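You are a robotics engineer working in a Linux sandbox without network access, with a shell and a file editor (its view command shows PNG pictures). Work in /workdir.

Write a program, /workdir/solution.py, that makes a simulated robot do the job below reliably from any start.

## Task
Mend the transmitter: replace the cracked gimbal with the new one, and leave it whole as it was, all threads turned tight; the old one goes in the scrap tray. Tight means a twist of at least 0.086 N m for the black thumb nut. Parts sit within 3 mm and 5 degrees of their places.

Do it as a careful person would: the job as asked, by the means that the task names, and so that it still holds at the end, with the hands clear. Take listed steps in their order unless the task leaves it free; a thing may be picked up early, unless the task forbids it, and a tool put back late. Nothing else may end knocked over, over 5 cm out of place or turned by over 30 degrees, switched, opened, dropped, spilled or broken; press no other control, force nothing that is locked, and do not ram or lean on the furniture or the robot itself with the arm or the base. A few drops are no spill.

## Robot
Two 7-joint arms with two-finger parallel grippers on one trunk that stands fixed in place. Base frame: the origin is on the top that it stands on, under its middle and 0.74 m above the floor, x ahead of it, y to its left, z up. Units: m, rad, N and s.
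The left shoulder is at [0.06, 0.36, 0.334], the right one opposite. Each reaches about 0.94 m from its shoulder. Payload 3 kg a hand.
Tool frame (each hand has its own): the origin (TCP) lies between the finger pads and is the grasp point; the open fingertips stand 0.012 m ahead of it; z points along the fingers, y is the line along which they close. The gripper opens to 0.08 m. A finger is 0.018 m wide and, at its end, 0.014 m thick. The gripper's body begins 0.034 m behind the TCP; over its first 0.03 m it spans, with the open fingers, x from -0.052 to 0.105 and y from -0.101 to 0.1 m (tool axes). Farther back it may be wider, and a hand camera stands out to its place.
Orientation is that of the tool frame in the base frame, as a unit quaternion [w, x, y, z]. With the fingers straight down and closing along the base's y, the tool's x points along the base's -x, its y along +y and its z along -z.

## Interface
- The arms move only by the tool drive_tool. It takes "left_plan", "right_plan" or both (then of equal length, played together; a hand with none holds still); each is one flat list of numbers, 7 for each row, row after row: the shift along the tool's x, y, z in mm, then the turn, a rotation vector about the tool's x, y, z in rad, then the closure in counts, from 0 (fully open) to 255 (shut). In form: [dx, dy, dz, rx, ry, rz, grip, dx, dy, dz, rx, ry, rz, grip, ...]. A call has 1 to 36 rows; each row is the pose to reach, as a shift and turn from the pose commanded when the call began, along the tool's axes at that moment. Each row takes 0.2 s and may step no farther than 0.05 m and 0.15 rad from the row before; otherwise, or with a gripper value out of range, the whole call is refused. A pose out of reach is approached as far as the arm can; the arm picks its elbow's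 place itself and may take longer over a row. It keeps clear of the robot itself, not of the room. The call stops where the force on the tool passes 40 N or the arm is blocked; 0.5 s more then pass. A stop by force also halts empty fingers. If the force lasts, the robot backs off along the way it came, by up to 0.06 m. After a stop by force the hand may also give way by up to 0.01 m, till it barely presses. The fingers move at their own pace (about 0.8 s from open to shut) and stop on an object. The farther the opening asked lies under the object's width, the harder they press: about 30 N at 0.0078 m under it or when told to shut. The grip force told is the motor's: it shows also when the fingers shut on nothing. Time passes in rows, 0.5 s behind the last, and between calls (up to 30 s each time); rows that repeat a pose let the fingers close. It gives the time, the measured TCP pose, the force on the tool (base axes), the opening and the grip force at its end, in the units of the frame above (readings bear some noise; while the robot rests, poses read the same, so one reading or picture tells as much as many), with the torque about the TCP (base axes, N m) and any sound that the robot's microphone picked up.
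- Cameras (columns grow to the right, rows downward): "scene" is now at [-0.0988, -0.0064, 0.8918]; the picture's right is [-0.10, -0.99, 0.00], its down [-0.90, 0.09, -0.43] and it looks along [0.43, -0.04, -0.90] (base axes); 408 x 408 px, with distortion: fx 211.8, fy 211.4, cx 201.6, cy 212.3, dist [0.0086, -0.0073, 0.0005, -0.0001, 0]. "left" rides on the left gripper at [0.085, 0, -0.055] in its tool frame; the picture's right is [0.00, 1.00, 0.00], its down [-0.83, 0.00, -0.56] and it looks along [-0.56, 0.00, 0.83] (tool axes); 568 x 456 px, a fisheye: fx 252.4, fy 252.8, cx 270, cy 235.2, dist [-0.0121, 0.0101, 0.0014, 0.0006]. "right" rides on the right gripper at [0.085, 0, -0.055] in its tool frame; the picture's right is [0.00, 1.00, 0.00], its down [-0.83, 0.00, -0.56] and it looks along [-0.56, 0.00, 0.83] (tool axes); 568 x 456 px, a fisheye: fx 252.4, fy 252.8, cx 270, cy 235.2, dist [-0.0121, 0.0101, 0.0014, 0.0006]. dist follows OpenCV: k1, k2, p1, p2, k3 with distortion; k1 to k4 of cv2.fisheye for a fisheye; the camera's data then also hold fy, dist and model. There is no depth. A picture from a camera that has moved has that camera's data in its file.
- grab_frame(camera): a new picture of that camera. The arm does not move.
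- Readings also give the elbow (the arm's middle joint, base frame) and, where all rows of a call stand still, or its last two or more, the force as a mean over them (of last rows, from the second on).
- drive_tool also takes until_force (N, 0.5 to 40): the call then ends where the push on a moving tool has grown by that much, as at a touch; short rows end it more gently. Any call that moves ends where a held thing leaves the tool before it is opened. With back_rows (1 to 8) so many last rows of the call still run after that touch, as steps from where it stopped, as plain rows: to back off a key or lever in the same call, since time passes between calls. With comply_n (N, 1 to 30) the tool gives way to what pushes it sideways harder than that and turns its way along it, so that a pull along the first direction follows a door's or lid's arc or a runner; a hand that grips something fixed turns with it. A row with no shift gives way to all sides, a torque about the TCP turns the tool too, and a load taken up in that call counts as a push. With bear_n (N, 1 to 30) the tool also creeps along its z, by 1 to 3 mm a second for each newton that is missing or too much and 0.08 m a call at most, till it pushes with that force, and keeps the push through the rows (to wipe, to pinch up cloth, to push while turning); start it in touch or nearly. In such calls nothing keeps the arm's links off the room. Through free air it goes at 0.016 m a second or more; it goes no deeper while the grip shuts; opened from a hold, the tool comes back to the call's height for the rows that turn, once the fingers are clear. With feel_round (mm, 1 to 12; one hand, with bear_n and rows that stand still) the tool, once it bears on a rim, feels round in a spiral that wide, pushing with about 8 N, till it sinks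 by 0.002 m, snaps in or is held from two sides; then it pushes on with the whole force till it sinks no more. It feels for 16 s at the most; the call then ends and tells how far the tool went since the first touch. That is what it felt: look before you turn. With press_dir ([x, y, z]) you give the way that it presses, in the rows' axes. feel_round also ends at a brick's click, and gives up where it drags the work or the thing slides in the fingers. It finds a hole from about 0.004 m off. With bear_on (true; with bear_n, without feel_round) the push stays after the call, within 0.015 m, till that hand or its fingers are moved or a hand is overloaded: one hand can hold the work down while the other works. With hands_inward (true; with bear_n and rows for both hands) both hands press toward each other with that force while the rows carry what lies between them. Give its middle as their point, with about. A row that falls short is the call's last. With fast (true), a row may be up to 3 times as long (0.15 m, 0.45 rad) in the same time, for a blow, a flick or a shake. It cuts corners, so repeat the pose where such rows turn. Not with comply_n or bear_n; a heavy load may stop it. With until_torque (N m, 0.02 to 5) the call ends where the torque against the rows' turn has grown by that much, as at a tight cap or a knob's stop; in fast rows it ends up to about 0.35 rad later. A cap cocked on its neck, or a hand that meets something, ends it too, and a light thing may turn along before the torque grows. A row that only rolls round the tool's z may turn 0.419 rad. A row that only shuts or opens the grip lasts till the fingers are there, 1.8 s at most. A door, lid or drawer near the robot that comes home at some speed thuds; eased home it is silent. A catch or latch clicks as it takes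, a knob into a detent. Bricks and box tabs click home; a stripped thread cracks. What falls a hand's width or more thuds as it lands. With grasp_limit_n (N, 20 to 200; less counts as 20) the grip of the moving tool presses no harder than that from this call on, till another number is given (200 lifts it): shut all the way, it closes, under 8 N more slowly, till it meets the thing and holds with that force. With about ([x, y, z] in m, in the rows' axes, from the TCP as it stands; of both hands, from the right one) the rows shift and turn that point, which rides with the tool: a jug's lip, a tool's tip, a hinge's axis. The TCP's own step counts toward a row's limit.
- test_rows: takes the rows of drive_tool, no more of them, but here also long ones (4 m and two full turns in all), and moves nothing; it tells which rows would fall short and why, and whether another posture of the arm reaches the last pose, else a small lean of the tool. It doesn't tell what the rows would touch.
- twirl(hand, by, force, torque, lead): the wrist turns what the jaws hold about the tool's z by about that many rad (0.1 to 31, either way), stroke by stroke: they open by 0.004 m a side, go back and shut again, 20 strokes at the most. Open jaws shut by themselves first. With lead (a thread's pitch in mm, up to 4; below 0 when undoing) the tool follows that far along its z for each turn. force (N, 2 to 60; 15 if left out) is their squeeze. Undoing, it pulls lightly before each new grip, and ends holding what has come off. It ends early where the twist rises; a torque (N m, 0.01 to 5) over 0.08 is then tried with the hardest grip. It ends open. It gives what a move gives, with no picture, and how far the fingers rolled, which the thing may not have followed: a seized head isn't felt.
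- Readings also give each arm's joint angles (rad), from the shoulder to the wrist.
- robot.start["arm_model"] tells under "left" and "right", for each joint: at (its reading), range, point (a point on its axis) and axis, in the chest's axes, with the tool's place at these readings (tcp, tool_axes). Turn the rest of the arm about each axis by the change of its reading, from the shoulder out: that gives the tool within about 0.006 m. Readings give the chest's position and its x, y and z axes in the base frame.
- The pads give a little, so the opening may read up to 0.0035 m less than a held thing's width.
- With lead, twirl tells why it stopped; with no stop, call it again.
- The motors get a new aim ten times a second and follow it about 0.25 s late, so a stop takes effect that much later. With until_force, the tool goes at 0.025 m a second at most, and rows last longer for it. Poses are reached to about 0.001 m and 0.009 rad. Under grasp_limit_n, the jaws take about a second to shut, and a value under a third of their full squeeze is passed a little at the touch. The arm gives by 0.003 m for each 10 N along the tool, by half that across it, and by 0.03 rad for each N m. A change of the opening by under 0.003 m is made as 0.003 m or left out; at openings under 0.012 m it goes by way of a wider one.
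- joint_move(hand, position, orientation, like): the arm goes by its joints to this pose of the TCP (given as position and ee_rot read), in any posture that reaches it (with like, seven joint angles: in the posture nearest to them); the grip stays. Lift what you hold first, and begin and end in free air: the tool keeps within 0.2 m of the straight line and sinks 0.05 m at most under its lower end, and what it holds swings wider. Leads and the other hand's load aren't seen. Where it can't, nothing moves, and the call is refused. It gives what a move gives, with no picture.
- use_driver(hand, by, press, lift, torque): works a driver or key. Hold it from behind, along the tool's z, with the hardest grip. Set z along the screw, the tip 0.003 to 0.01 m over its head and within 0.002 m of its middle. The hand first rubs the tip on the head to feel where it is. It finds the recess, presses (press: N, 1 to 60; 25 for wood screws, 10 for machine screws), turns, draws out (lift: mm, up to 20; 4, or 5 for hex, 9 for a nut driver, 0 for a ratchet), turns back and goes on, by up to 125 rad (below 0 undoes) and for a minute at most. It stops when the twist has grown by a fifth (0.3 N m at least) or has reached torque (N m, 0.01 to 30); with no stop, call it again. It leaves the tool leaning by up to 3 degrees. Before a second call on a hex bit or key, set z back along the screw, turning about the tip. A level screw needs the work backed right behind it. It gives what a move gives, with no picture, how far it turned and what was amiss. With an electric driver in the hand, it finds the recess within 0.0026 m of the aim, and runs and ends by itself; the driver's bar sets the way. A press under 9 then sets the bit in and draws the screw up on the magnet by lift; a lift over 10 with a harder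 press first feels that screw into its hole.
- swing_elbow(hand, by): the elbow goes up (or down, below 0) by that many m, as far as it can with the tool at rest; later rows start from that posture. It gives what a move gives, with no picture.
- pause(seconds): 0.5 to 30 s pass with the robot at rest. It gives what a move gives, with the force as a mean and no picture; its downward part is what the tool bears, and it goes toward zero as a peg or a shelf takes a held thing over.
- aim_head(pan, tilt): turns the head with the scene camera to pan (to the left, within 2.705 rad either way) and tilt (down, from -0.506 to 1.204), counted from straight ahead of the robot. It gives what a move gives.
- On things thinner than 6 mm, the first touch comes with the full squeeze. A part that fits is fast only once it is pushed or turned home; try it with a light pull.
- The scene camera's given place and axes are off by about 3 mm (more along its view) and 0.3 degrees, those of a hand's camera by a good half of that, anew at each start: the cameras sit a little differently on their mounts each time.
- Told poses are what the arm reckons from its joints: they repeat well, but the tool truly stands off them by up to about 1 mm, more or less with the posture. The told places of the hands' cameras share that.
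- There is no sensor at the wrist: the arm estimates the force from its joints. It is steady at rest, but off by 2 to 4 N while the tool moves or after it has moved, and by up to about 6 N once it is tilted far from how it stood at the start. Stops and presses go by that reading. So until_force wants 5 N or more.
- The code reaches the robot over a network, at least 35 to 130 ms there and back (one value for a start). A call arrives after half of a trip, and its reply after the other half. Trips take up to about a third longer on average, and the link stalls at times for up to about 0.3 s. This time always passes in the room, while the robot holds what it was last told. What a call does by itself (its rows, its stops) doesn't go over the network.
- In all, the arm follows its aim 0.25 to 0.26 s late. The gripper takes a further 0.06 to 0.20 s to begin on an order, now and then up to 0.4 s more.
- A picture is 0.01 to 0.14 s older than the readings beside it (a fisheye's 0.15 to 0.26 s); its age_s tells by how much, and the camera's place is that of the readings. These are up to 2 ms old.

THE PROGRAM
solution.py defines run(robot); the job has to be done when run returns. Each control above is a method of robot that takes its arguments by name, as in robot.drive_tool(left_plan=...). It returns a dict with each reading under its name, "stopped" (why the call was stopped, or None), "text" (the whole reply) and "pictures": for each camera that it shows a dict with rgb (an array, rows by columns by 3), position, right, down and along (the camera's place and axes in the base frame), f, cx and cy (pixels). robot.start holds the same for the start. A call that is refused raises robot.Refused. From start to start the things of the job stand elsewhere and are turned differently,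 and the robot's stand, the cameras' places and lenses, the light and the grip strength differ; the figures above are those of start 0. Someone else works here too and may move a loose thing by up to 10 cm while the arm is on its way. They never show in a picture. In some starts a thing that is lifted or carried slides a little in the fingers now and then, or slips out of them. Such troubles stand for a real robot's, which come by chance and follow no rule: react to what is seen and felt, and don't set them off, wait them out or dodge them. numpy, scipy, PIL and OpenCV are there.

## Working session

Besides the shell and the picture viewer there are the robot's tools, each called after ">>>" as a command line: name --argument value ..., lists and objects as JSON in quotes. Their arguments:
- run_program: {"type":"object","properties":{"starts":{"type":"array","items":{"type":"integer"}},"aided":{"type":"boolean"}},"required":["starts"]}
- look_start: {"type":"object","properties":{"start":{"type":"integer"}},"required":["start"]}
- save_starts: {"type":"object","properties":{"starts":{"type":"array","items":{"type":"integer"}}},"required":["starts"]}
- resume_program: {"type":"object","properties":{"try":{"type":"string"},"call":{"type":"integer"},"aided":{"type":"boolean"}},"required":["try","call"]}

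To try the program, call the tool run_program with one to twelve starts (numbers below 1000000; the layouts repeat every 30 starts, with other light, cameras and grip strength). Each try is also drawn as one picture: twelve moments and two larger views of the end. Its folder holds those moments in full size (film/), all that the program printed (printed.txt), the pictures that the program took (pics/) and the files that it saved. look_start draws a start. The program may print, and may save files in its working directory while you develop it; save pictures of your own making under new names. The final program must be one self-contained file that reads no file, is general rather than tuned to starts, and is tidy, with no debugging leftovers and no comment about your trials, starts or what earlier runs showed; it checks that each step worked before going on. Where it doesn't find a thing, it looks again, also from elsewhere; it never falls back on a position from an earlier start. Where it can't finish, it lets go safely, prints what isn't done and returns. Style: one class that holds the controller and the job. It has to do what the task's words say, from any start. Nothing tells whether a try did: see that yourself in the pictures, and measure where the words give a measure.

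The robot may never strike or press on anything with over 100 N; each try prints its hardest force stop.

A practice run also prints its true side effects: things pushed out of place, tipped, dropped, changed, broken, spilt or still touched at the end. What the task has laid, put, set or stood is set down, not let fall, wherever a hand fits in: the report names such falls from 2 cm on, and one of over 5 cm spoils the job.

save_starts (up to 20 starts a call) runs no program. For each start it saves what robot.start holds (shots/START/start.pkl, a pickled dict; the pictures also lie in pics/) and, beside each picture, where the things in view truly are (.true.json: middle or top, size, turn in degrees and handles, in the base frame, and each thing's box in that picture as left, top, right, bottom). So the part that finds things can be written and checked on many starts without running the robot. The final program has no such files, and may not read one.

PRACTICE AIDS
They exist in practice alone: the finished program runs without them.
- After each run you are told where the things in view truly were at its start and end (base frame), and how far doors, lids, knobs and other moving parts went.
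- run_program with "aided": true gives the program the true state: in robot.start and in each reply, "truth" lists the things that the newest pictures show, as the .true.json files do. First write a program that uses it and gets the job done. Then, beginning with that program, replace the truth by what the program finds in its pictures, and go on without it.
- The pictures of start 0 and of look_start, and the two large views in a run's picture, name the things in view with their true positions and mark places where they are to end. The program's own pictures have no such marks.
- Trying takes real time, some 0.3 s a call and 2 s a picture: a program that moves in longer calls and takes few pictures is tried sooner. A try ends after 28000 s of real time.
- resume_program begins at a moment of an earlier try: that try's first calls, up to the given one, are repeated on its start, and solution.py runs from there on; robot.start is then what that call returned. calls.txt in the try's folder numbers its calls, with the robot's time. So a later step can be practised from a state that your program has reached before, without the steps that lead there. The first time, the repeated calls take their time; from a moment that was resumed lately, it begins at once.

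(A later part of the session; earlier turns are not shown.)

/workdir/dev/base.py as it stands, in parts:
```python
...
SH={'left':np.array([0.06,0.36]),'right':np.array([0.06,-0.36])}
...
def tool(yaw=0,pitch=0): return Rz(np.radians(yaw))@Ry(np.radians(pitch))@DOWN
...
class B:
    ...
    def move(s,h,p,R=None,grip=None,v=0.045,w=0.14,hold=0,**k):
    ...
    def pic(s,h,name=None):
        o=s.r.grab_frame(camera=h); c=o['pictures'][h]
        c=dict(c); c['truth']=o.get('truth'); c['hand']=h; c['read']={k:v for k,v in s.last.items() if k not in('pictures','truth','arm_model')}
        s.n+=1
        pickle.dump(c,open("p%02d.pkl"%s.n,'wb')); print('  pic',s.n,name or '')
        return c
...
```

View /workdir/pics/a.png

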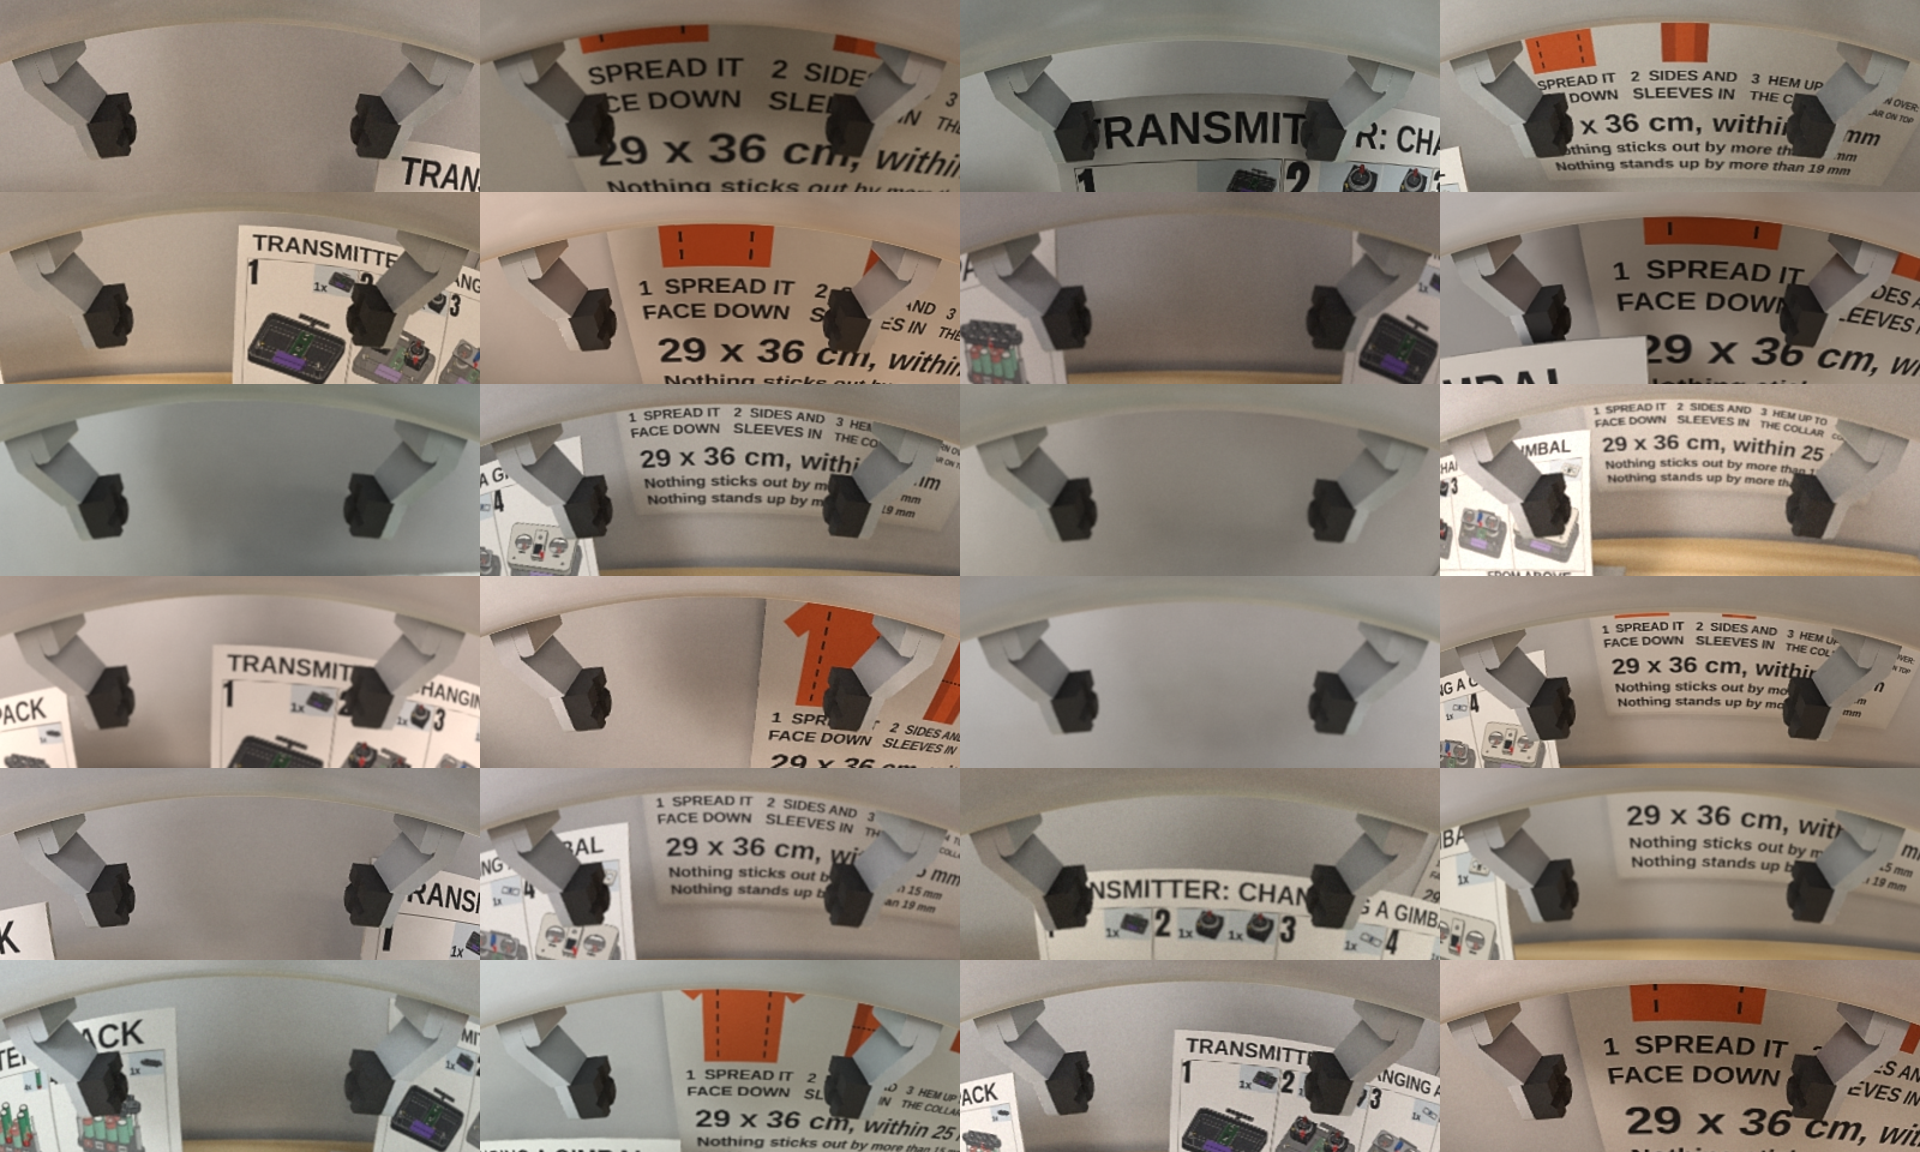

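```bash
cd /workdir; cat dev/base.py - > solution.py <<'E'
def get(T,n):
    return [t for t in T if t['name']==n and 'centre' in t][0]
def run(robot):
    b=B(robot); Z=np.array([0,0,1.])
    T=np.array(get(robot.start['truth'],'white face shell')['centre'])*[1,1,0]
    g=get(robot.start['truth'],'new gimbal'); G=np.array(g['centre'])*[1,1,0]
    for h in SH:
        p=b.cmd[h][0]
        if p[2]<0.32: b.move(h,[p[0],p[1],0.33])
    b.move('left',[0.34,0.66,0.38],tool(30))
    h='right'
    b.move(h,[0.36,0.03,0.33],tool()); b.pic(h)
    b.move(h,T+[0,0,0.11]); b.pic(h)
    b.move(h,T+[-0.044,-0.066,0.10],tool(90)); b.pic(h)
    b.move(h,T+[-0.044,0.066,0.10],tool(200)); b.pic(h)
    if np.linalg.norm(G[:2]-SH[h])<0.315:
        b.move(h,[0.38,-0.2,0.25],tool(90)); b.move(h,[0.45,-0.45,0.33],tool(0)); h='left'
        b.move(h,[0.42,0.35,0.33],tool(-10)); b.move(h,[0.36,0.1,0.2],tool(-50)); b.pic(h)
    b.move(h,G+0.11*Z,tool(-70 if h=='left' else 130)); b.pic(h)
    if h=='left':
        for a in (-70,-40,0,40,80,120,160,200):
            o=robot.test_rows(left_plan=[0,0,0,0,0,np.radians(a),0, 0,0,72,0,0,np.radians(a),0]); print('test yaw',-70-a,o['text'])
    b.move(h,G+0.11*Z,tool(-160 if h=='left' else 30)); b.pic(h)
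E
```

```text
(no output)
```

>>> run_program --starts '[5,7,10,19,28,6,3,9]' --aided true

```text
start 5: the program crashed; ended at 25 s after 15 calls; force stops 0; side effects: none; picture: runs/011_start5/film.png
truly, at the start (base frame, m): new gimbal middle [0.175, -0.222, 0.038], turned 20.0 degrees; right gimbal middle [0.278, -0.066, 0.048], turned -90.0 degrees; white face shell middle [0.27, -0.02, 0.05], turned -90.0 degrees; black thumb nut middle [0.226, 0.046, 0.058], turned -90.0 degrees; black thumb nut middle [0.226, -0.086, 0.058], turned -90.0 degrees; cracked gimbal middle [0.278, 0.026, 0.048], turned -90.0 degrees; scrap tray top [0.336, -0.26, 0.014], turned 90.0 degrees; transmitter leaflet middle [0.576, -0.052, 0.133], turned -95.0 degrees; scrap tray middle [0.336, -0.26, 0.024], turned -90.0 degrees
truly, at the end (base frame, m): new gimbal middle [0.175, -0.222, 0.038], turned 20.0 degrees; right gimbal middle [0.278, -0.066, 0.048], turned -90.0 degrees; white face shell middle [0.27, -0.02, 0.05], turned -90.0 degrees; black thumb nut middle [0.226, 0.046, 0.058], turned -90.0 degrees; black thumb nut middle [0.226, -0.086, 0.058], turned -90.0 degrees; cracked gimbal middle [0.278, 0.026, 0.048], turned -90.0 degrees; scrap tray top [0.336, -0.26, 0.014], turned 90.0 degrees; scrap tray middle [0.336, -0.26, 0.024], turned -90.0 degrees; transmitter lower shell middle [0.284, -0.02, 0.036], turned -90.0 degrees; green repair board middle [0.315, -0.02, 0.01], turned -90.0 degrees; transmitter leaflet middle [0.576, -0.052, 0.133], turned -95.0 degrees
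drive l 4.6 p [341.  659.2 380.4] yaw 30.1 z [0.1 0.1] F [0.1, 0.9, -0.3] Tz 0.04 gap 0.08 0.0 q [-0.51  2.4  -0.26 -0.06]
drive r 7.0 p [359.3  30.3 329.3] yaw 0.0 z [-0.1 -0.5] F [-0.3, -0.7, 0.3] Tz -0.03 gap 0.08 0.0 q [0.62 2.25 0.13 0.82]
  pic 1 
drive r 8.8 p [269.2 -19.7 109.6] yaw -0.1 z [-0.  -0.1] F [0.5, -0.7, -0.2] Tz 0.04 gap 0.08 0.2 q [ 0.7   2.73 -0.11  1.1 ]
  pic 2 
drive r 10.5 p [226.5 -86.6  99.9] yaw 90.3 z [-0.1 -0.1] F [1.6, 0.9, -0.4] Tz -0.06 gap 0.08 0.0 q [ 0.64  2.96  0.25 -0.72]
  pic 3 
drive r 12.4 p [225.9  46.5  99.5] yaw -159.4 z [ 0.1 -0.1] F [0.6, -1.4, 0.0] Tz -0.03 gap 0.08 0.1 q [ 0.69  2.59 -0.36 -2.06]
  pic 4 
drive r 14.7 p [ 379.8 -200.7  250.1] yaw 89.8 z [-0.2  0.1] F [-0.1, 0.9, 0.4] Tz -0.02 gap 0.08 0.0 q [ 0.52  2.77  0.34 -1.36]
drive r 16.8 p [ 449.3 -450.9  329.7] yaw -0.2 z [0.  0.1] F [-0.4, -0.8, 0.1] Tz -0.06 gap 0.08 0.0 q [ 0.43  2.53  0.22 -0.41]
drive l 19.8 p [420.2 350.1 329.9] yaw -9.8 z [-0.1 -0.1] F [1.1, 1.7, -0.6] Tz 0.22 gap 0.08 0.1 q [-0.14  2.64 -0.09 -0.07]
drive l 21.9 p [359.9  99.3 199.9] yaw -49.8 z [-0.1  0. ] F [0.7, 0.8, 0.0] Tz 0.18 gap 0.08 0.0 q [ 0.13  2.71  0.05 -0.19]
  pic 5 
drive l 24.5 p [ 182.6 -209.5  113.3] yaw -69.2 z [-0.1  0.1] F [0.9, 0.6, -0.5] Tz 0.11 gap 0.08 0.1 q [ 0.35  2.09 -0.26  0.33]
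     ['left hand out of reach, approached as far as the arm can: row 9 (row 9: the arm would meet the other arm; short by 0.016 m and 0.017 rad)']
Traceback (most recent call last):
  File "solution.py", line 87, in run
    b.move(h,G+0.11*Z,tool(-70 if h=='left' else 130)); b.pic(h)
    ~~~~~~^^^^^^^^^^^^^^^^^^^^^^^^^^^^^^^^^^^^^^^^^^^^
  File "solution.py", line 52, in move
    o=s.path(h,P[i:i+36],**k)
  File "solution.py", line 34, in path
    if 'out of reach' in o['text']: raise RuntimeError('reach')
                                    ^^^^^^^^^^^^^^^^^^^^^^^^^^^
RuntimeError: reach

start 7: the program ran to its end; ended at 24 s after 26 calls; force stops 0; side effects: none; picture: runs/011_start7/film.png
truly, at the start (base frame, m): new gimbal middle [0.179, -0.198, 0.039], turned 170.0 degrees; right gimbal middle [0.278, -0.066, 0.048], turned -90.0 degrees; gimbal clamp middle [0.278, -0.02, 0.053], turned -90.0 degrees; white face shell middle [0.27, -0.02, 0.05], turned -90.0 degrees; black thumb nut middle [0.226, 0.046, 0.058], turned -90.0 degrees; black thumb nut middle [0.226, -0.086, 0.058], turned -90.0 degrees; cracked gimbal middle [0.278, 0.026, 0.048], turned -90.0 degrees; scrap tray top [0.336, -0.26, 0.014], turned 90.0 degrees; transmitter leaflet middle [0.591, 0.018, 0.133], turned -85.0 degrees; scrap tray middle [0.336, -0.26, 0.024], turned -90.0 degrees
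truly, at the end (base frame, m): new gimbal middle [0.179, -0.198, 0.039], turned 170.0 degrees; right gimbal middle [0.278, -0.066, 0.048], turned -90.0 degrees; gimbal clamp middle [0.278, -0.02, 0.053], turned -90.0 degrees; white face shell middle [0.27, -0.02, 0.05], turned -90.0 degrees; black thumb nut middle [0.226, -0.086, 0.058], turned -90.0 degrees; cracked gimbal middle [0.278, 0.026, 0.048], turned -90.0 degrees; scrap tray top [0.336, -0.26, 0.014], turned 90.0 degrees; scrap tray middle [0.336, -0.26, 0.024], turned -90.0 degrees; transmitter lower shell middle [0.284, -0.02, 0.036], turned -90.0 degrees; green repair board middle [0.315, -0.02, 0.01], turned -90.0 degrees
drive l 3.4 p [339.7 659.9 379.2] yaw 29.7 z [ 0.2 -0.2] F [0.4, -1.4, -0.1] Tz 0.16 gap 0.0801 0.1 q [-0.53  2.4  -0.27 -0.07]
drive r 5.9 p [359.8  30.3 330. ] yaw 0.1 z [ 0.  -0.1] F [2.2, -0.5, -0.8] Tz 0.0 gap 0.0801 0.1 q [0.61 2.26 0.13 0.82]
  pic 1 
drive r 7.7 p [270.2 -20.1 109.8] yaw 0.1 z [0.1 0. ] F [0.7, -2.0, -1.2] Tz 0.29 gap 0.0801 0.1 q [ 0.69  2.73 -0.11  1.1 ]
  pic 2 
drive r 9.4 p [226.3 -86.3 100.3] yaw 90.1 z [-0.2 -0. ] F [-0.1, -0.5, -2.8] Tz -0.06 gap 0.0801 0.1 q [ 0.65  2.96  0.26 -0.72]
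  pic 3 
drive r 11.2 p [227.1  46.5 100.2] yaw -159.7 z [-0.1 -0.1] F [2.8, -0.9, -1.7] Tz 0.25 gap 0.0801 0.0 q [ 0.7   2.59 -0.36 -2.06]
  pic 4 
drive r 13.4 p [ 380.3 -200.4  250.5] yaw 89.7 z [-0.2  0. ] F [1.0, 0.3, -3.5] Tz 0.21 gap 0.0801 0.0 q [ 0.52  2.76  0.34 -1.36]
drive r 15.4 p [ 449.8 -450.   330.3] yaw -0.5 z [-0.1 -0.1] F [1.0, 0.2, -1.1] Tz 0.02 gap 0.0801 0.0 q [ 0.43  2.53  0.22 -0.4 ]
drive l 17.7 p [419.5 349.2 329.9] yaw -10.2 z [ 0.1 -0.1] F [-0.3, -0.4, 1.3] Tz 0.16 gap 0.0801 0.1 q [-0.16  2.64 -0.1  -0.06]
drive l 19.7 p [359.7  99.1 199.3] yaw -50.2 z [-0.   0.5] F [0.2, -0.6, 1.2] Tz -0.03 gap 0.0801 0.1 q [ 0.12  2.71  0.03 -0.18]
  pic 5 
drive l 22.1 p [ 178.6 -198.3  109.2] yaw -70.1 z [0.  0.4] F [0.4, 0.0, -0.6] Tz 0.14 gap 0.0801 0.0 q [ 0.33  2.13 -0.25  0.31]
  pic 6 
test yaw 0 left hand would fall short: row 1, 2 (row 1: the arm would meet the robot's body; short by 0.0 m and 0.908 rad; another posture of the arm reaches the last pose)
test yaw -30 left hand would fall short: row 1, 2 (row 1: the arm would meet the robot's body; short by 0.0 m and 0.384 rad; no clear posture reaches the last pose from here; it does with the tool turned by [-0.227, 0.122, 0.0] rad about the base axes)
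test yaw -70 every row is in reach
test yaw -110 every row is in reach
test yaw -150 every row is in reach
test yaw -190 every row is in reach
test yaw -230 left hand would fall short: row 1, 2 (row 1: the arm would meet the robot's body; short by 0.0 m and 0.506 rad; no clear posture reaches the last pose from here; it does with the tool turned by [-0.192, -0.175, 0.0] rad about the base axes)
test yaw -270 left hand would fall short: row 1, 2 (row 1: the arm would meet the robot's body; short by 0.0 m and 1.204 rad; another posture of the arm reaches the last pose)
drive l 24.3 p [ 179.1 -198.5  109.6] yaw -160.5 z [ 0.2 -0.1] F [1.0, -1.3, 0.6] Tz 0.19 gap 0.0801 0.2 q [ 0.62  2.12 -0.49 -1.11]
  pic 7

start 10: the program ran to its end; ended at 24 s after 27 calls; force stops 0; side effects: none; picture: runs/011_start10/film.png
truly, at the start (base frame, m): new gimbal middle [0.172, -0.07, 0.037], turned -83.0 degrees; right gimbal middle [0.278, 0.084, 0.048], turned -90.0 degrees; gimbal clamp middle [0.278, 0.13, 0.053], turned -90.0 degrees; white face shell middle [0.27, 0.13, 0.05], turned -90.0 degrees; black thumb nut middle [0.226, 0.196, 0.058], turned -90.0 degrees; black thumb nut middle [0.226, 0.064, 0.058], turned -90.0 degrees; cracked gimbal middle [0.278, 0.176, 0.048], turned -90.0 degrees; scrap tray top [0.336, -0.11, 0.014], turned 90.0 degrees; orange fuse middle [0.397, 0.545, 0.02], turned -90.0 degrees; blue pack lid middle [0.327, 0.535, 0.017], turned -90.0 degrees; battery pack leaflet middle [0.554, 0.72, 0.133], turned -90.0 degrees; gold thumb nut middle [0.392, 0.658, 0.006], turned -90.0 degrees; transmitter leaflet middle [0.599, 0.122, 0.133], turned -94.0 degrees; gold thumb nut middle [0.342, 0.658, 0.006], turned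 -90.0 degrees; grey cell spacer middle [0.24, 0.535, 0.01], turned -90.0 degrees; copper bus plate middle [0.36, 0.727, 0.006], turned -90.0 degrees
truly, at the end (base frame, m): new gimbal middle [0.172, -0.07, 0.037], turned -83.0 degrees; right gimbal middle [0.278, 0.084, 0.048], turned -90.0 degrees; gimbal clamp middle [0.278, 0.13, 0.053], turned -90.0 degrees; white face shell middle [0.27, 0.13, 0.05], turned -90.0 degrees; black thumb nut middle [0.226, 0.064, 0.058], turned -90.0 degrees; scrap tray top [0.336, -0.11, 0.014], turned 90.0 degrees; scrap tray middle [0.336, -0.11, 0.024], turned -90.0 degrees; transmitter lower shell middle [0.284, 0.13, 0.036], turned -90.0 degrees; green repair board middle [0.315, 0.13, 0.01], turned -90.0 degrees; orange t-shirt middle [0.183, -0.622, 0.04], its own corners (two of the hem, then the upper outer ends) [[0.193, -0.505, 0.002], [0.202, -0.633, 0.002], [0.079, -0.521, 0.002], [0.254, -0.549, 0.001]], the middle of its top edge [0.159, -0.756, 0.005], 13% lying open
drive l 1.3 p [483.3 466.6 330. ] yaw -0.0 z [0. 0.] F [-0.8, 1.4, -0.4] Tz -0.06 gap 0.08 0.1 q [ 0.03  2.43  0.01 -0.26]
drive l 3.1 p [339.4 659.8 379.5] yaw 29.9 z [ 0.1 -0.2] F [0.5, -1.0, -0.6] Tz -0.09 gap 0.08 0.0 q [-0.23  2.41 -0.11 -0.21]
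drive r 5.0 p [359.7  29.9 330. ] yaw -0.0 z [0.1 0. ] F [-1.7, 0.3, 0.6] Tz 0.03 gap 0.08 0.1 q [0.34 2.26 0.06 0.87]
  pic 1 
drive r 6.9 p [270.1 130.7 110.3] yaw -0.1 z [-0.  -0.1] F [-1.5, 0.7, -0.1] Tz -0.01 gap 0.08 0.0 q [ 0.4   2.27 -0.26  1.35]
  pic 2 
drive r 8.7 p [226.5  64.5  99.9] yaw 90.2 z [0.2 0.1] F [-0.3, -0.3, -0.3] Tz 0.18 gap 0.08 0.0 q [ 0.7   2.53 -0.42 -0.08]
  pic 3 
drive r 10.7 p [226.5 196.6  99.3] yaw -160.0 z [0.1 0. ] F [-0.6, -1.7, -0.3] Tz 0.11 gap 0.08 0.0 q [ 0.89  2.05 -0.81 -1.69]
  pic 4 
drive r 13.8 p [ 380.1 -199.7  250. ] yaw 89.8 z [0.2 0.3] F [-0.7, -0.4, -0.3] Tz -0.07 gap 0.08 0.0 q [ 0.79  2.75  0.56 -1.53]
drive r 15.9 p [ 449.9 -450.9  329.7] yaw -0.2 z [0.  0.3] F [-0.4, 0.4, 1.0] Tz 0.15 gap 0.08 0.0 q [ 0.72  2.51  0.42 -0.58]
drive l 18.1 p [419.7 349.4 329.6] yaw -9.9 z [-0.1  0.2] F [0.4, 1.6, 0.7] Tz -0.02 gap 0.08 0.1 q [ 0.15  2.64  0.09 -0.22]
drive l 20.2 p [359.2  99.6 199.7] yaw -50.1 z [-0.1  0.3] F [0.0, 0.9, 1.1] Tz 0.05 gap 0.08 0.0 q [ 0.48  2.71  0.18 -0.29]
  pic 5 
drive l 22.2 p [171.7 -69.6 109.8] yaw -69.9 z [-0.   0.2] F [0.9, 1.5, 0.5] Tz 0.04 gap 0.08 0.1 q [ 0.73  2.58 -0.31  0.32]
  pic 6 
test yaw 0 every row is in reach
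test yaw -30 every row is in reach
test yaw -70 every row is in reach
test yaw -110 every row is in reach
test yaw -150 every row is in reach
test yaw -190 every row is in reach
test yaw -230 every row is in reach
test yaw -270 every row is in reach
drive l 24.1 p [171.8 -70.1 110. ] yaw -160.3 z [ 0.2 -0.1] F [1.2, 0.3, 0.2] Tz 0.02 gap 0.08 0.1 q [ 1.01  2.56 -0.56 -1.08]
  pic 7

start 19: the program ran to its end; ended at 31 s after 28 calls; force stops 0; side effects: none; picture: runs/011_start19/film.png
truly, at the start (base frame, m): new gimbal middle [0.151, -0.191, 0.042], turned -54.0 degrees; right gimbal middle [0.228, -0.016, 0.048], turned -90.0 degrees; white face shell middle [0.22, 0.03, 0.05], turned -90.0 degrees; cracked gimbal middle [0.228, 0.076, 0.048], turned -90.0 degrees; scrap tray top [0.286, -0.21, 0.014], turned 90.0 degrees; transmitter leaflet middle [0.548, 0.034, 0.133], turned -95.0 degrees; scrap tray middle [0.286, -0.21, 0.024], turned -90.0 degrees; green repair board middle [0.265, 0.03, 0.01], turned -90.0 degrees; orange fuse middle [0.347, 0.445, 0.02], turned -90.0 degrees; transmitter lower shell middle [0.234, 0.03, 0.036], turned -90.0 degrees
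truly, at the end (base frame, m): new gimbal middle [0.151, -0.191, 0.042], turned -54.0 degrees; right gimbal middle [0.228, -0.016, 0.048], turned -90.0 degrees; gimbal clamp middle [0.228, 0.03, 0.053], turned -90.0 degrees; white face shell middle [0.22, 0.03, 0.05], turned -90.0 degrees; black thumb nut middle [0.176, -0.036, 0.058], turned -90.0 degrees; cracked gimbal middle [0.228, 0.076, 0.048], turned -90.0 degrees; scrap tray top [0.286, -0.21, 0.014], turned 90.0 degrees; scrap tray middle [0.286, -0.21, 0.024], turned -90.0 degrees; transmitter lower shell middle [0.234, 0.03, 0.036], turned -90.0 degrees; green repair board middle [0.265, 0.03, 0.01], turned -90.0 degrees
799 0.0 q [ 0.7   2.66 -0.21  1.33]
  pic 2 
drive r 13.1 p [175.5 -36.   99.5] yaw 89.8 z [-0.1  0.1] F [0.7, 2.1, -0.9] Tz -0.01 gap 0.0799 0.1 q [ 0.86  2.9   0.15 -0.45]
  pic 3 
drive r 15.0 p [175.5  95.9  99.2] yaw -159.6 z [ 0.  -0.1] F [0.7, 0.0, -0.4] Tz -0.11 gap 0.0799 0.0 q [ 0.88  2.46 -0.62 -1.73]
  pic 4 
drive r 17.8 p [ 379.8 -200.6  250. ] yaw 89.8 z [0.1 0.1] F [-0.8, -0.1, 0.6] Tz -0.28 gap 0.0799 0.0 q [ 0.7   2.76  0.48 -1.47]
drive r 19.9 p [ 449.3 -450.6  329.5] yaw -0.1 z [0. 0.] F [0.1, 1.2, -0.3] Tz -0.03 gap 0.0799 0.0 q [ 0.61  2.52  0.34 -0.51]
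drive l 22.8 p [419.8 350.4 330.5] yaw -10.1 z [-0.1 -0.2] F [0.0, -1.0, 1.5] Tz 0.13 gap 0.0799 0.0 q [-0.16  2.64 -0.1  -0.06]
drive l 24.8 p [359.7 100.2 200.6] yaw -50.2 z [-0.1  0. ] F [0.6, -0.5, 1.0] Tz 0.08 gap 0.0799 0.0 q [ 0.11  2.71  0.04 -0.19]
  pic 5 
drive l 28.1 p [ 151.7 -190.9  110.2] yaw -69.9 z [0.2 0. ] F [0.3, -1.1, -0.4] Tz 0.05 gap 0.0799 0.0 q [ 0.34  2.18 -0.24  0.36]
  pic 6 
test yaw 0 left hand would fall short: row 1, 2 (row 1: the arm would meet the robot's body; short by 0.0 m and 0.942 rad; no clear posture reaches the last pose from here; it does with the tool turned by [-0.262, 0.0, 0.0] rad about the base axes)
test yaw -30 left hand would fall short: row 1, 2 (row 1: the arm would meet the robot's body; short by 0.0 m and 0.419 rad; no clear posture reaches the last pose from here; it does with the tool turned by [-0.227, 0.14, 0.0] rad about the base axes)
test yaw -70 every row is in reach
test yaw -110 every row is in reach
test yaw -150 every row is in reach
test yaw -190 left hand would fall short: row 1, 2 (row 1: the arm would meet the robot's body; short by 0.0 m and 0.157 rad; no clear posture reaches the last pose from here; it does with the tool turned by [-0.262, 0.052, 0.0] rad about the base axes)
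test yaw -230 left hand would fall short: row 1, 2 (row 1: the arm would meet the robot's body; short by 0.0 m and 0.855 rad; no clear posture reaches the last pose from here; it does with the tool turned by [-0.192, -0.175, 0.0] rad about the base axes)
test yaw -270 left hand would fall short: row 1, 2 (row 1: the arm would meet the robot's body; short by 0.0 m and 1.553 rad; no clear posture reaches the last pose from here; it does with the tool turned by [-0.262, 0.0, 0.0] rad about the base axes)
drive l 31.1 p [ 151.3 -191.1  110.2] yaw -160.0 z [ 0.  -0.1] F [0.2, -0.6, 0.6] Tz 0.04 gap 0.0799 0.0 q [ 0.63  2.17 -0.48 -1.06]
  pic 7

start 28: the program ran to its end; ended at 14 s after 14 calls; force stops 0; side effects: none; picture: runs/011_start28/film.png
truly, at the start (base frame, m): new gimbal middle [0.224, -0.034, 0.042], turned -127.0 degrees; right gimbal middle [0.278, 0.134, 0.048], turned -90.0 degrees; gimbal clamp middle [0.278, 0.18, 0.053], turned -90.0 degrees; white face shell middle [0.27, 0.18, 0.05], turned -90.0 degrees; black thumb nut middle [0.226, 0.246, 0.058], turned -90.0 degrees; black thumb nut middle [0.226, 0.114, 0.058], turned -90.0 degrees; cracked gimbal middle [0.278, 0.226, 0.048], turned -90.0 degrees; scrap tray top [0.336, -0.06, 0.014], turned 90.0 degrees; transmitter leaflet middle [0.584, 0.072, 0.133], turned -94.0 degrees; orange fuse middle [0.397, 0.595, 0.02], turned -90.0 degrees; blue pack lid middle [0.327, 0.585, 0.017], turned -90.0 degrees; grey cell spacer middle [0.24, 0.585, 0.01], turned -90.0 degrees; gold thumb nut middle [0.392, 0.708, 0.006], turned -90.0 degrees; battery pack leaflet middle [0.554, 0.77, 0.133], turned -90.0 degrees; gold thumb nut middle [0.342, 0.708, 0.006], turned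 -90.0 degrees; scrap tray middle [0.336, -0.06, 0.024], turned -90.0 degrees
truly, at the end (base frame, m): new gimbal middle [0.224, -0.034, 0.042], turned -127.0 degrees; right gimbal middle [0.278, 0.134, 0.048], turned -90.0 degrees; gimbal clamp middle [0.278, 0.18, 0.053], turned -90.0 degrees; white face shell middle [0.27, 0.18, 0.05], turned -90.0 degrees; black thumb nut middle [0.226, 0.246, 0.058], turned -90.0 degrees; black thumb nut middle [0.226, 0.114, 0.058], turned -90.0 degrees; cracked gimbal middle [0.278, 0.226, 0.048], turned -90.0 degrees; scrap tray top [0.336, -0.06, 0.014], turned 90.0 degrees; scrap tray middle [0.336, -0.06, 0.024], turned -90.0 degrees; transmitter lower shell middle [0.284, 0.18, 0.036], turned -90.0 degrees; green repair board middle [0.315, 0.18, 0.01], turned -90.0 degrees; orange fuse middle [0.397, 0.595, 0.02], turned -90.0 degrees; transmitter leaflet middle [0.584, 0.072, 0.133], turned -94.0 degrees; blue pack lid middle [0.327, 0.585, 0.017], turned -90.0 degrees; gold thumb nut middle [0.342, 0.708, 0.006], turned -90.0 degrees; battery pack leaflet middle [0.554, 0.77, 0.133], turned -90.0 degrees
drive l 0.8 p [432.3 498.5 330.3] yaw -0.0 z [0. 0.] F [0.4, 0.1, -0.8] Tz -0.12 gap 0.0799 0.1 q [-0.    2.54 -0.   -0.36]
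drive l 2.6 p [339.9 659.7 380.4] yaw 29.9 z [0.1 0.1] F [0.7, -1.4, -0.2] Tz -0.2 gap 0.0799 0.0 q [-0.19  2.41 -0.09 -0.22]
drive r 4.0 p [359.8  29.7 330.4] yaw 0.0 z [0.3 0.1] F [-1.3, -0.6, -0.8] Tz -0.05 gap 0.0799 0.1 q [0.18 2.26 0.03 0.89]
  pic 1 
drive r 6.1 p [270.  179.9 110.3] yaw -0.1 z [-0.  -0.2] F [-3.3, -0.4, -0.8] Tz 0.06 gap 0.0799 0.0 q [ 0.26  2.11 -0.2   1.33]
  pic 2 
drive r 7.8 p [226.  113.4 100. ] yaw 90.5 z [0.2 0.3] F [-1.5, -0.6, -0.9] Tz 0.14 gap 0.0799 0.1 q [ 0.57  2.38 -0.4  -0.06]
  pic 3 
drive r 9.9 p [226.4 246.4 100.3] yaw -160.0 z [-0.   0.1] F [-1.5, 0.2, -1.5] Tz 0.03 gap 0.0799 0.0 q [ 0.81  1.87 -0.75 -1.73]
  pic 4 
drive r 12.1 p [224.5 -34.3 110.2] yaw 129.9 z [-0.   0.3] F [-2.1, 0.1, -0.7] Tz 0.04 gap 0.0799 0.0 q [ 1.09  2.84  0.18 -1.3 ]
  pic 5 
drive r 13.8 p [224.1 -34.5 110. ] yaw 29.5 z [0.1 0.1] F [-1.9, 0.1, -0.8] Tz 0.05 gap 0.0799 0.1 q [1.32 2.83 0.3  0.38]
  pic 6

start 6: the program ran to its end; ended at 14 s after 13 calls; force stops 0; side effects: none; picture: runs/011_start6/film.png
truly, at the start (base frame, m): new gimbal middle [0.182, 0.179, 0.042], turned 128.0 degrees; right gimbal middle [0.228, -0.016, 0.048], turned -90.0 degrees; gimbal clamp middle [0.228, 0.03, 0.053], turned -90.0 degrees; white face shell middle [0.22, 0.03, 0.05], turned -90.0 degrees; black thumb nut middle [0.176, 0.096, 0.058], turned -90.0 degrees; black thumb nut middle [0.176, -0.036, 0.058], turned -90.0 degrees; cracked gimbal middle [0.228, 0.076, 0.048], turned -90.0 degrees; scrap tray top [0.286, -0.21, 0.014], turned 90.0 degrees; transmitter leaflet middle [0.533, 0.085, 0.133], turned -94.0 degrees; orange fuse middle [0.347, 0.445, 0.02], turned -90.0 degrees; blue pack lid middle [0.277,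 0.435, 0.017], turned -90.0 degrees; battery pack leaflet middle [0.504, 0.62, 0.133], turned -90.0 degrees; green repair board middle [0.265, 0.03, 0.01], turned -90.0 degrees; grey cell spacer middle [0.19, 0.435, 0.01], turned -90.0 degrees; gold thumb nut middle [0.342, 0.558, 0.006], turned -90.0 degrees; transmitter lower shell middle [0.234, 0.03, 0.036], turned -90.0 degrees
truly, at the end (base frame, m): new gimbal middle [0.182, 0.179, 0.042], turned 128.0 degrees; right gimbal middle [0.228, -0.016, 0.048], turned -90.0 degrees; gimbal clamp middle [0.228, 0.03, 0.053], turned -90.0 degrees; white face shell middle [0.22, 0.03, 0.05], turned -90.0 degrees; black thumb nut middle [0.176, 0.096, 0.058], turned -90.0 degrees; black thumb nut middle [0.176, -0.036, 0.058], turned -90.0 degrees; cracked gimbal middle [0.228, 0.076, 0.048], turned -90.0 degrees; scrap tray top [0.286, -0.21, 0.014], turned 90.0 degrees; transmitter lower shell middle [0.234, 0.03, 0.036], turned -90.0 degrees; green repair board middle [0.265, 0.03, 0.01], turned -90.0 degrees; grey cell spacer middle [0.19, 0.435, 0.01], turned -90.0 degrees; blue pack lid middle [0.277, 0.435, 0.017], turned -90.0 degrees; orange fuse middle [0.347, 0.445, 0.02], turned -90.0 degrees; battery pack leaflet middle [0.504, 0.62, 0.133], turned -90.0 degrees; transmitter leaflet middle [0.533, 0.085, 0.133], turned -94.0 degrees; lithium cell middle [0.329, 0.787, 0.039], turned 90.0 degrees
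drive l 2.7 p [339.9 660.6 379.5] yaw 30.1 z [ 0.1 -0.2] F [2.1, -1.9, -3.2] Tz 0.05 gap 0.0799 0.0 q [-0.71  2.39 -0.4   0.05]
drive r 4.8 p [359.5  29.9 330.3] yaw -0.0 z [ 0.2 -0.1] F [-0.2, -1.4, -0.2] Tz 0.05 gap 0.0799 0.0 q [0.36 2.26 0.06 0.87]
  pic 1 
drive r 6.9 p [219.5  29.5 110.4] yaw -0.0 z [0.1 0. ] F [-0.6, 0.5, -1.4] Tz -0.19 gap 0.0799 0.1 q [ 0.5   2.66 -0.14  1.28]
  pic 2 
drive r 8.6 p [175.8 -35.9 100.3] yaw 90.4 z [-0.2 -0. ] F [-0.1, 0.0, -1.1] Tz 0.06 gap 0.0799 0.1 q [ 0.63  2.9   0.11 -0.43]
  pic 3 
drive r 10.6 p [176.2  96.4 100.3] yaw -159.6 z [ 0.1 -0.1] F [-1.1, -0.4, -1.1] Tz 0.04 gap 0.0799 0.2 q [ 0.68  2.48 -0.43 -1.87]
  pic 4 
drive r 12.2 p [182.6 179.5 110.4] yaw 129.6 z [-0.3 -0.1] F [-0.3, 0.5, -2.1] Tz -0.04 gap 0.0799 0.1 q [ 0.44  2.2  -0.3  -0.7 ]
  pic 5 
drive r 13.9 p [181.4 178.9 109.7] yaw 29.5 z [ 0.  -0.1] F [0.4, -1.0, -1.5] Tz -0.06 gap 0.0799 0.0 q [ 0.15  2.21 -0.1   0.91]
  pic 6

start 3: the program ran to its end; ended at 18 s after 15 calls; force stops 0; side effects: none; picture: runs/011_start3/film.png
truly, at the start (base frame, m): new gimbal middle [0.181, -0.069, 0.04], turned -126.0 degrees; right gimbal middle [0.278, 0.084, 0.048], turned -90.0 degrees; gimbal clamp middle [0.278, 0.13, 0.053], turned -90.0 degrees; white face shell middle [0.27, 0.13, 0.05], turned -90.0 degrees; black thumb nut middle [0.226, 0.196, 0.058], turned -90.0 degrees; black thumb nut middle [0.226, 0.064, 0.058], turned -90.0 degrees; cracked gimbal middle [0.278, 0.176, 0.048], turned -90.0 degrees; scrap tray top [0.336, -0.11, 0.014], turned 90.0 degrees; orange fuse middle [0.397, 0.545, 0.02], turned -90.0 degrees; transmitter leaflet middle [0.607, 0.098, 0.133], turned -88.0 degrees; blue pack lid middle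 [0.327, 0.535, 0.017], turned -90.0 degrees; battery pack leaflet middle [0.553, 0.72, 0.133], turned -90.0 degrees; gold thumb nut middle [0.392, 0.658, 0.006], turned -90.0 degrees; gold thumb nut middle [0.342, 0.658, 0.006], turned -90.0 degrees; grey cell spacer middle [0.24, 0.535, 0.01], turned -90.0 degrees; copper bus plate middle [0.36, 0.727, 0.006], turned -90.0 degrees
truly, at the end (base frame, m): new gimbal middle [0.181, -0.069, 0.04], turned -126.0 degrees; right gimbal middle [0.278, 0.084, 0.048], turned -90.0 degrees; gimbal clamp middle [0.278, 0.13, 0.053], turned -90.0 degrees; white face shell middle [0.27, 0.13, 0.05], turned -90.0 degrees; black thumb nut middle [0.226, 0.196, 0.058], turned -90.0 degrees; black thumb nut middle [0.226, 0.064, 0.058], turned -90.0 degrees; cracked gimbal middle [0.278, 0.176, 0.048], turned -90.0 degrees; scrap tray middle [0.336, -0.11, 0.024], turned -90.0 degrees; transmitter lower shell middle [0.284, 0.13, 0.036], turned -90.0 degrees; green repair board middle [0.315, 0.13, 0.01], turned -90.0 degrees; battery pack leaflet middle [0.553, 0.72, 0.133], turned -90.0 degrees; cell holder middle [0.26, 0.72, 0.055], turned -90.0 degrees; gold thumb nut middle [0.342, 0.658, 0.006], turned -90.0 degrees; gold thumb nut middle [0.392, 0.658, 0.006], turned -90.0 degrees; orange fuse middle [0.397, 0.545, 0.02], turned -90.0 degrees; copper bus plate middle [0.36, 0.727, 0.006], turned -90.0 degrees
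drive l 1.0 p [510.6 422.8 330.1] yaw 0.1 z [0. 0.] F [-0.4, -0.9, -1.9] Tz 0.16 gap 0.0801 0.0 q [ 0.02  2.38  0.   -0.14]
drive r 2.0 p [ 680.5 -118.6  330.8] yaw -0.0 z [0.1 0. ] F [-0.4, -1.8, 1.1] Tz -0.04 gap 0.0801 0.1 q [ 0.11  1.58 -0.04  0.4 ]
drive l 4.8 p [340.8 659.3 379.4] yaw 29.8 z [ 0.1 -0.1] F [0.2, -0.6, -0.7] Tz 0.26 gap 0.0801 0.0 q [-0.3   2.41 -0.14 -0.18]
drive r 7.7 p [360.1  28.8 329.7] yaw -0.0 z [0. 0.] F [-0.3, 0.8, -0.4] Tz 0.03 gap 0.0801 0.0 q [0.37 2.26 0.07 0.86]
  pic 1 
drive r 9.7 p [270.2 128.9 109.8] yaw -0.0 z [ 0.  -0.1] F [-0.1, 0.1, 0.5] Tz 0.1 gap 0.0801 0.1 q [ 0.42  2.28 -0.28  1.36]
  pic 2 
drive r 12.2 p [226.   64.1  99.6] yaw 90.0 z [-0.1 -0.1] F [1.0, 0.5, 0.0] Tz 0.04 gap 0.0801 0.1 q [ 0.73  2.53 -0.43 -0.07]
  pic 3 
drive r 14.1 p [225.5 196.1  99.5] yaw -159.6 z [ 0.1 -0.1] F [1.0, -1.2, 0.9] Tz -0.05 gap 0.0801 0.1 q [ 0.91  2.05 -0.83 -1.68]
  pic 4 
drive r 16.6 p [181.1 -69.4 109.7] yaw 129.9 z [0.1 0.3] F [-1.1, -0.5, 0.4] Tz -0.01 gap 0.0801 0.1 q [ 2.    2.95 -0.71 -0.61]
  pic 5 
drive r 18.3 p [181.1 -68.8 109.9] yaw 29.7 z [0.2 0.1] F [0.1, 0.2, 0.6] Tz 0.03 gap 0.0801 0.1 q [ 2.34  2.97 -0.45  0.96]
  pic 6

start 9: the program ran to its end; ended at 27 s after 27 calls; force stops 0; side effects: none; picture: runs/011_start9/film.png
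truly, at the start (base frame, m): new gimbal middle [0.176, -0.184, 0.039], turned 127.0 degrees; right gimbal middle [0.278, -0.016, 0.048], turned -90.0 degrees; gimbal clamp middle [0.278, 0.03, 0.053], turned -90.0 degrees; white face shell middle [0.27, 0.03, 0.05], turned -90.0 degrees; black thumb nut middle [0.226, 0.096, 0.058], turned -90.0 degrees; black thumb nut middle [0.226, -0.036, 0.058], turned -90.0 degrees; cracked gimbal middle [0.278, 0.076, 0.048], turned -90.0 degrees; scrap tray top [0.336, -0.21, 0.014], turned 90.0 degrees; transmitter leaflet middle [0.566, 0.085, 0.133], turned -93.0 degrees; scrap tray middle [0.336, -0.21, 0.024], turned -90.0 degrees; green repair board middle [0.315, 0.03, 0.01], turned -90.0 degrees; transmitter lower shell middle [0.284, 0.03, 0.036], turned -90.0 degrees; orange fuse middle [0.397, 0.445, 0.02], turned -90.0 degrees
truly, at the end (base frame, m): new gimbal middle [0.176, -0.184, 0.039], turned 127.0 degrees; right gimbal middle [0.278, -0.016, 0.048], turned -90.0 degrees; gimbal clamp middle [0.278, 0.03, 0.053], turned -90.0 degrees; white face shell middle [0.27, 0.03, 0.05], turned -90.0 degrees; black thumb nut middle [0.226, -0.036, 0.058], turned -90.0 degrees; cracked gimbal middle [0.278, 0.076, 0.048], turned -90.0 degrees; scrap tray top [0.336, -0.21, 0.014], turned 90.0 degrees; scrap tray middle [0.336, -0.21, 0.024], turned -90.0 degrees; transmitter lower shell middle [0.284, 0.03, 0.036], turned -90.0 degrees; green repair board middle [0.315, 0.03, 0.01], turned -90.0 degrees
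drive r 1.0 p [ 491.8 -253.5  330.8] yaw -0.0 z [0.1 0. ] F [1.5, 3.0, -1.2] Tz -0.01 gap 0.0801 0.1 q [0.27 2.4  0.1  0.16]
drive l 4.9 p [340.6 659.8 379.9] yaw 29.8 z [-0.   0.1] F [-0.4, -0.1, -0.9] Tz 0.04 gap 0.0801 0.1 q [-0.54  2.4  -0.28 -0.05]
drive r 7.0 p [359.5  29.9 330.2] yaw -0.0 z [ 0.  -0.1] F [0.2, 0.5, -0.2] Tz 0.11 gap 0.0801 0.0 q [0.7  2.26 0.15 0.8 ]
  pic 1 
drive r 9.0 p [269.5  30.5 110.2] yaw -0.0 z [ 0.  -0.1] F [0.6, 0.1, 0.0] Tz 0.03 gap 0.0801 0.1 q [ 0.73  2.58 -0.31  1.3 ]
  pic 2 
drive r 10.7 p [225.9 -36.8  99.6] yaw 90.2 z [-0.   0.2] F [-0.9, 3.6, -0.4] Tz 0.05 gap 0.0801 0.0 q [ 1.24  2.84 -0.04 -0.45]
  pic 3 
drive r 12.7 p [226.3  95.7 100.5] yaw -160.0 z [ 0.  -0.1] F [0.8, 0.7, -0.3] Tz 0.1 gap 0.0801 0.0 q [ 1.08  2.38 -0.89 -1.66]
  pic 4 
drive r 15.2 p [ 379.9 -199.9  249.9] yaw 89.8 z [-0.2  0.1] F [0.1, 0.6, -1.9] Tz 0.02 gap 0.0801 0.1 q [ 2.21  2.73 -0.68 -0.58]
drive r 17.3 p [ 449.6 -449.9  330.4] yaw -0.5 z [ 0.2 -0.1] F [1.1, 1.5, 0.4] Tz -0.01 gap 0.0801 0.0 q [ 2.26  2.5  -0.58  0.26]
drive l 20.2 p [420.3 350.1 329.7] yaw -10.0 z [-0.2 -0.2] F [0.2, -0.1, -1.3] Tz 0.1 gap 0.0801 0.1 q [-0.18  2.64 -0.11 -0.06]
drive l 22.2 p [359.5  99.9 200.2] yaw -50.1 z [0.2 0.2] F [0.8, -0.1, -1.8] Tz 0.02 gap 0.0801 0.0 q [ 0.1   2.71  0.03 -0.18]
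  pic 5 
drive l 24.6 p [ 175.1 -183.9  109.7] yaw -69.7 z [0.  0.3] F [-0.1, -0.7, -0.7] Tz 0.02 gap 0.0801 0.1 q [ 0.32  2.19 -0.23  0.3 ]
  pic 6 
test yaw 0 every row is in reach
test yaw -30 every row is in reach
test yaw -70 every row is in reach
test yaw -110 every row is in reach
test yaw -150 every row is in reach
test yaw -190 every row is in reach
test yaw -230 every row is in reach
test yaw -270 every row is in reach
drive l 26.9 p [ 175.3 -184.3  110.2] yaw -160.2 z [ 0.1 -0.1] F [-0.3, -0.7, -1.4] Tz 0.09 gap 0.0801 0.1 q [ 0.61  2.18 -0.46 -1.12]
  pic 7
```

```bash
cd /workdir; ls -d --full-time runs/*/ | tail -8
```

```text
drwxr-xr-x 4 agent agent 4096 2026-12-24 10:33:17.111567947 +0000 runs/011_start10/
drwxr-xr-x 4 agent agent 4096 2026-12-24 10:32:39.743569625 +0000 runs/011_start19/
drwxr-xr-x 4 agent agent 4096 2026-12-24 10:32:05.415571167 +0000 runs/011_start28/
drwxr-xr-x 4 agent agent 4096 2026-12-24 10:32:13.867570787 +0000 runs/011_start3/
drwxr-xr-x 4 agent agent 4096 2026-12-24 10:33:10.571568241 +0000 runs/011_start5/
drwxr-xr-x 4 agent agent 4096 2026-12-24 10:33:00.047568713 +0000 runs/011_start6/
drwxr-xr-x 4 agent agent 4096 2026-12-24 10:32:31.143570011 +0000 runs/011_start7/
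drwxr-xr-x 4 agent agent 4096 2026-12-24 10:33:16.667567967 +0000 runs/011_start9/
```

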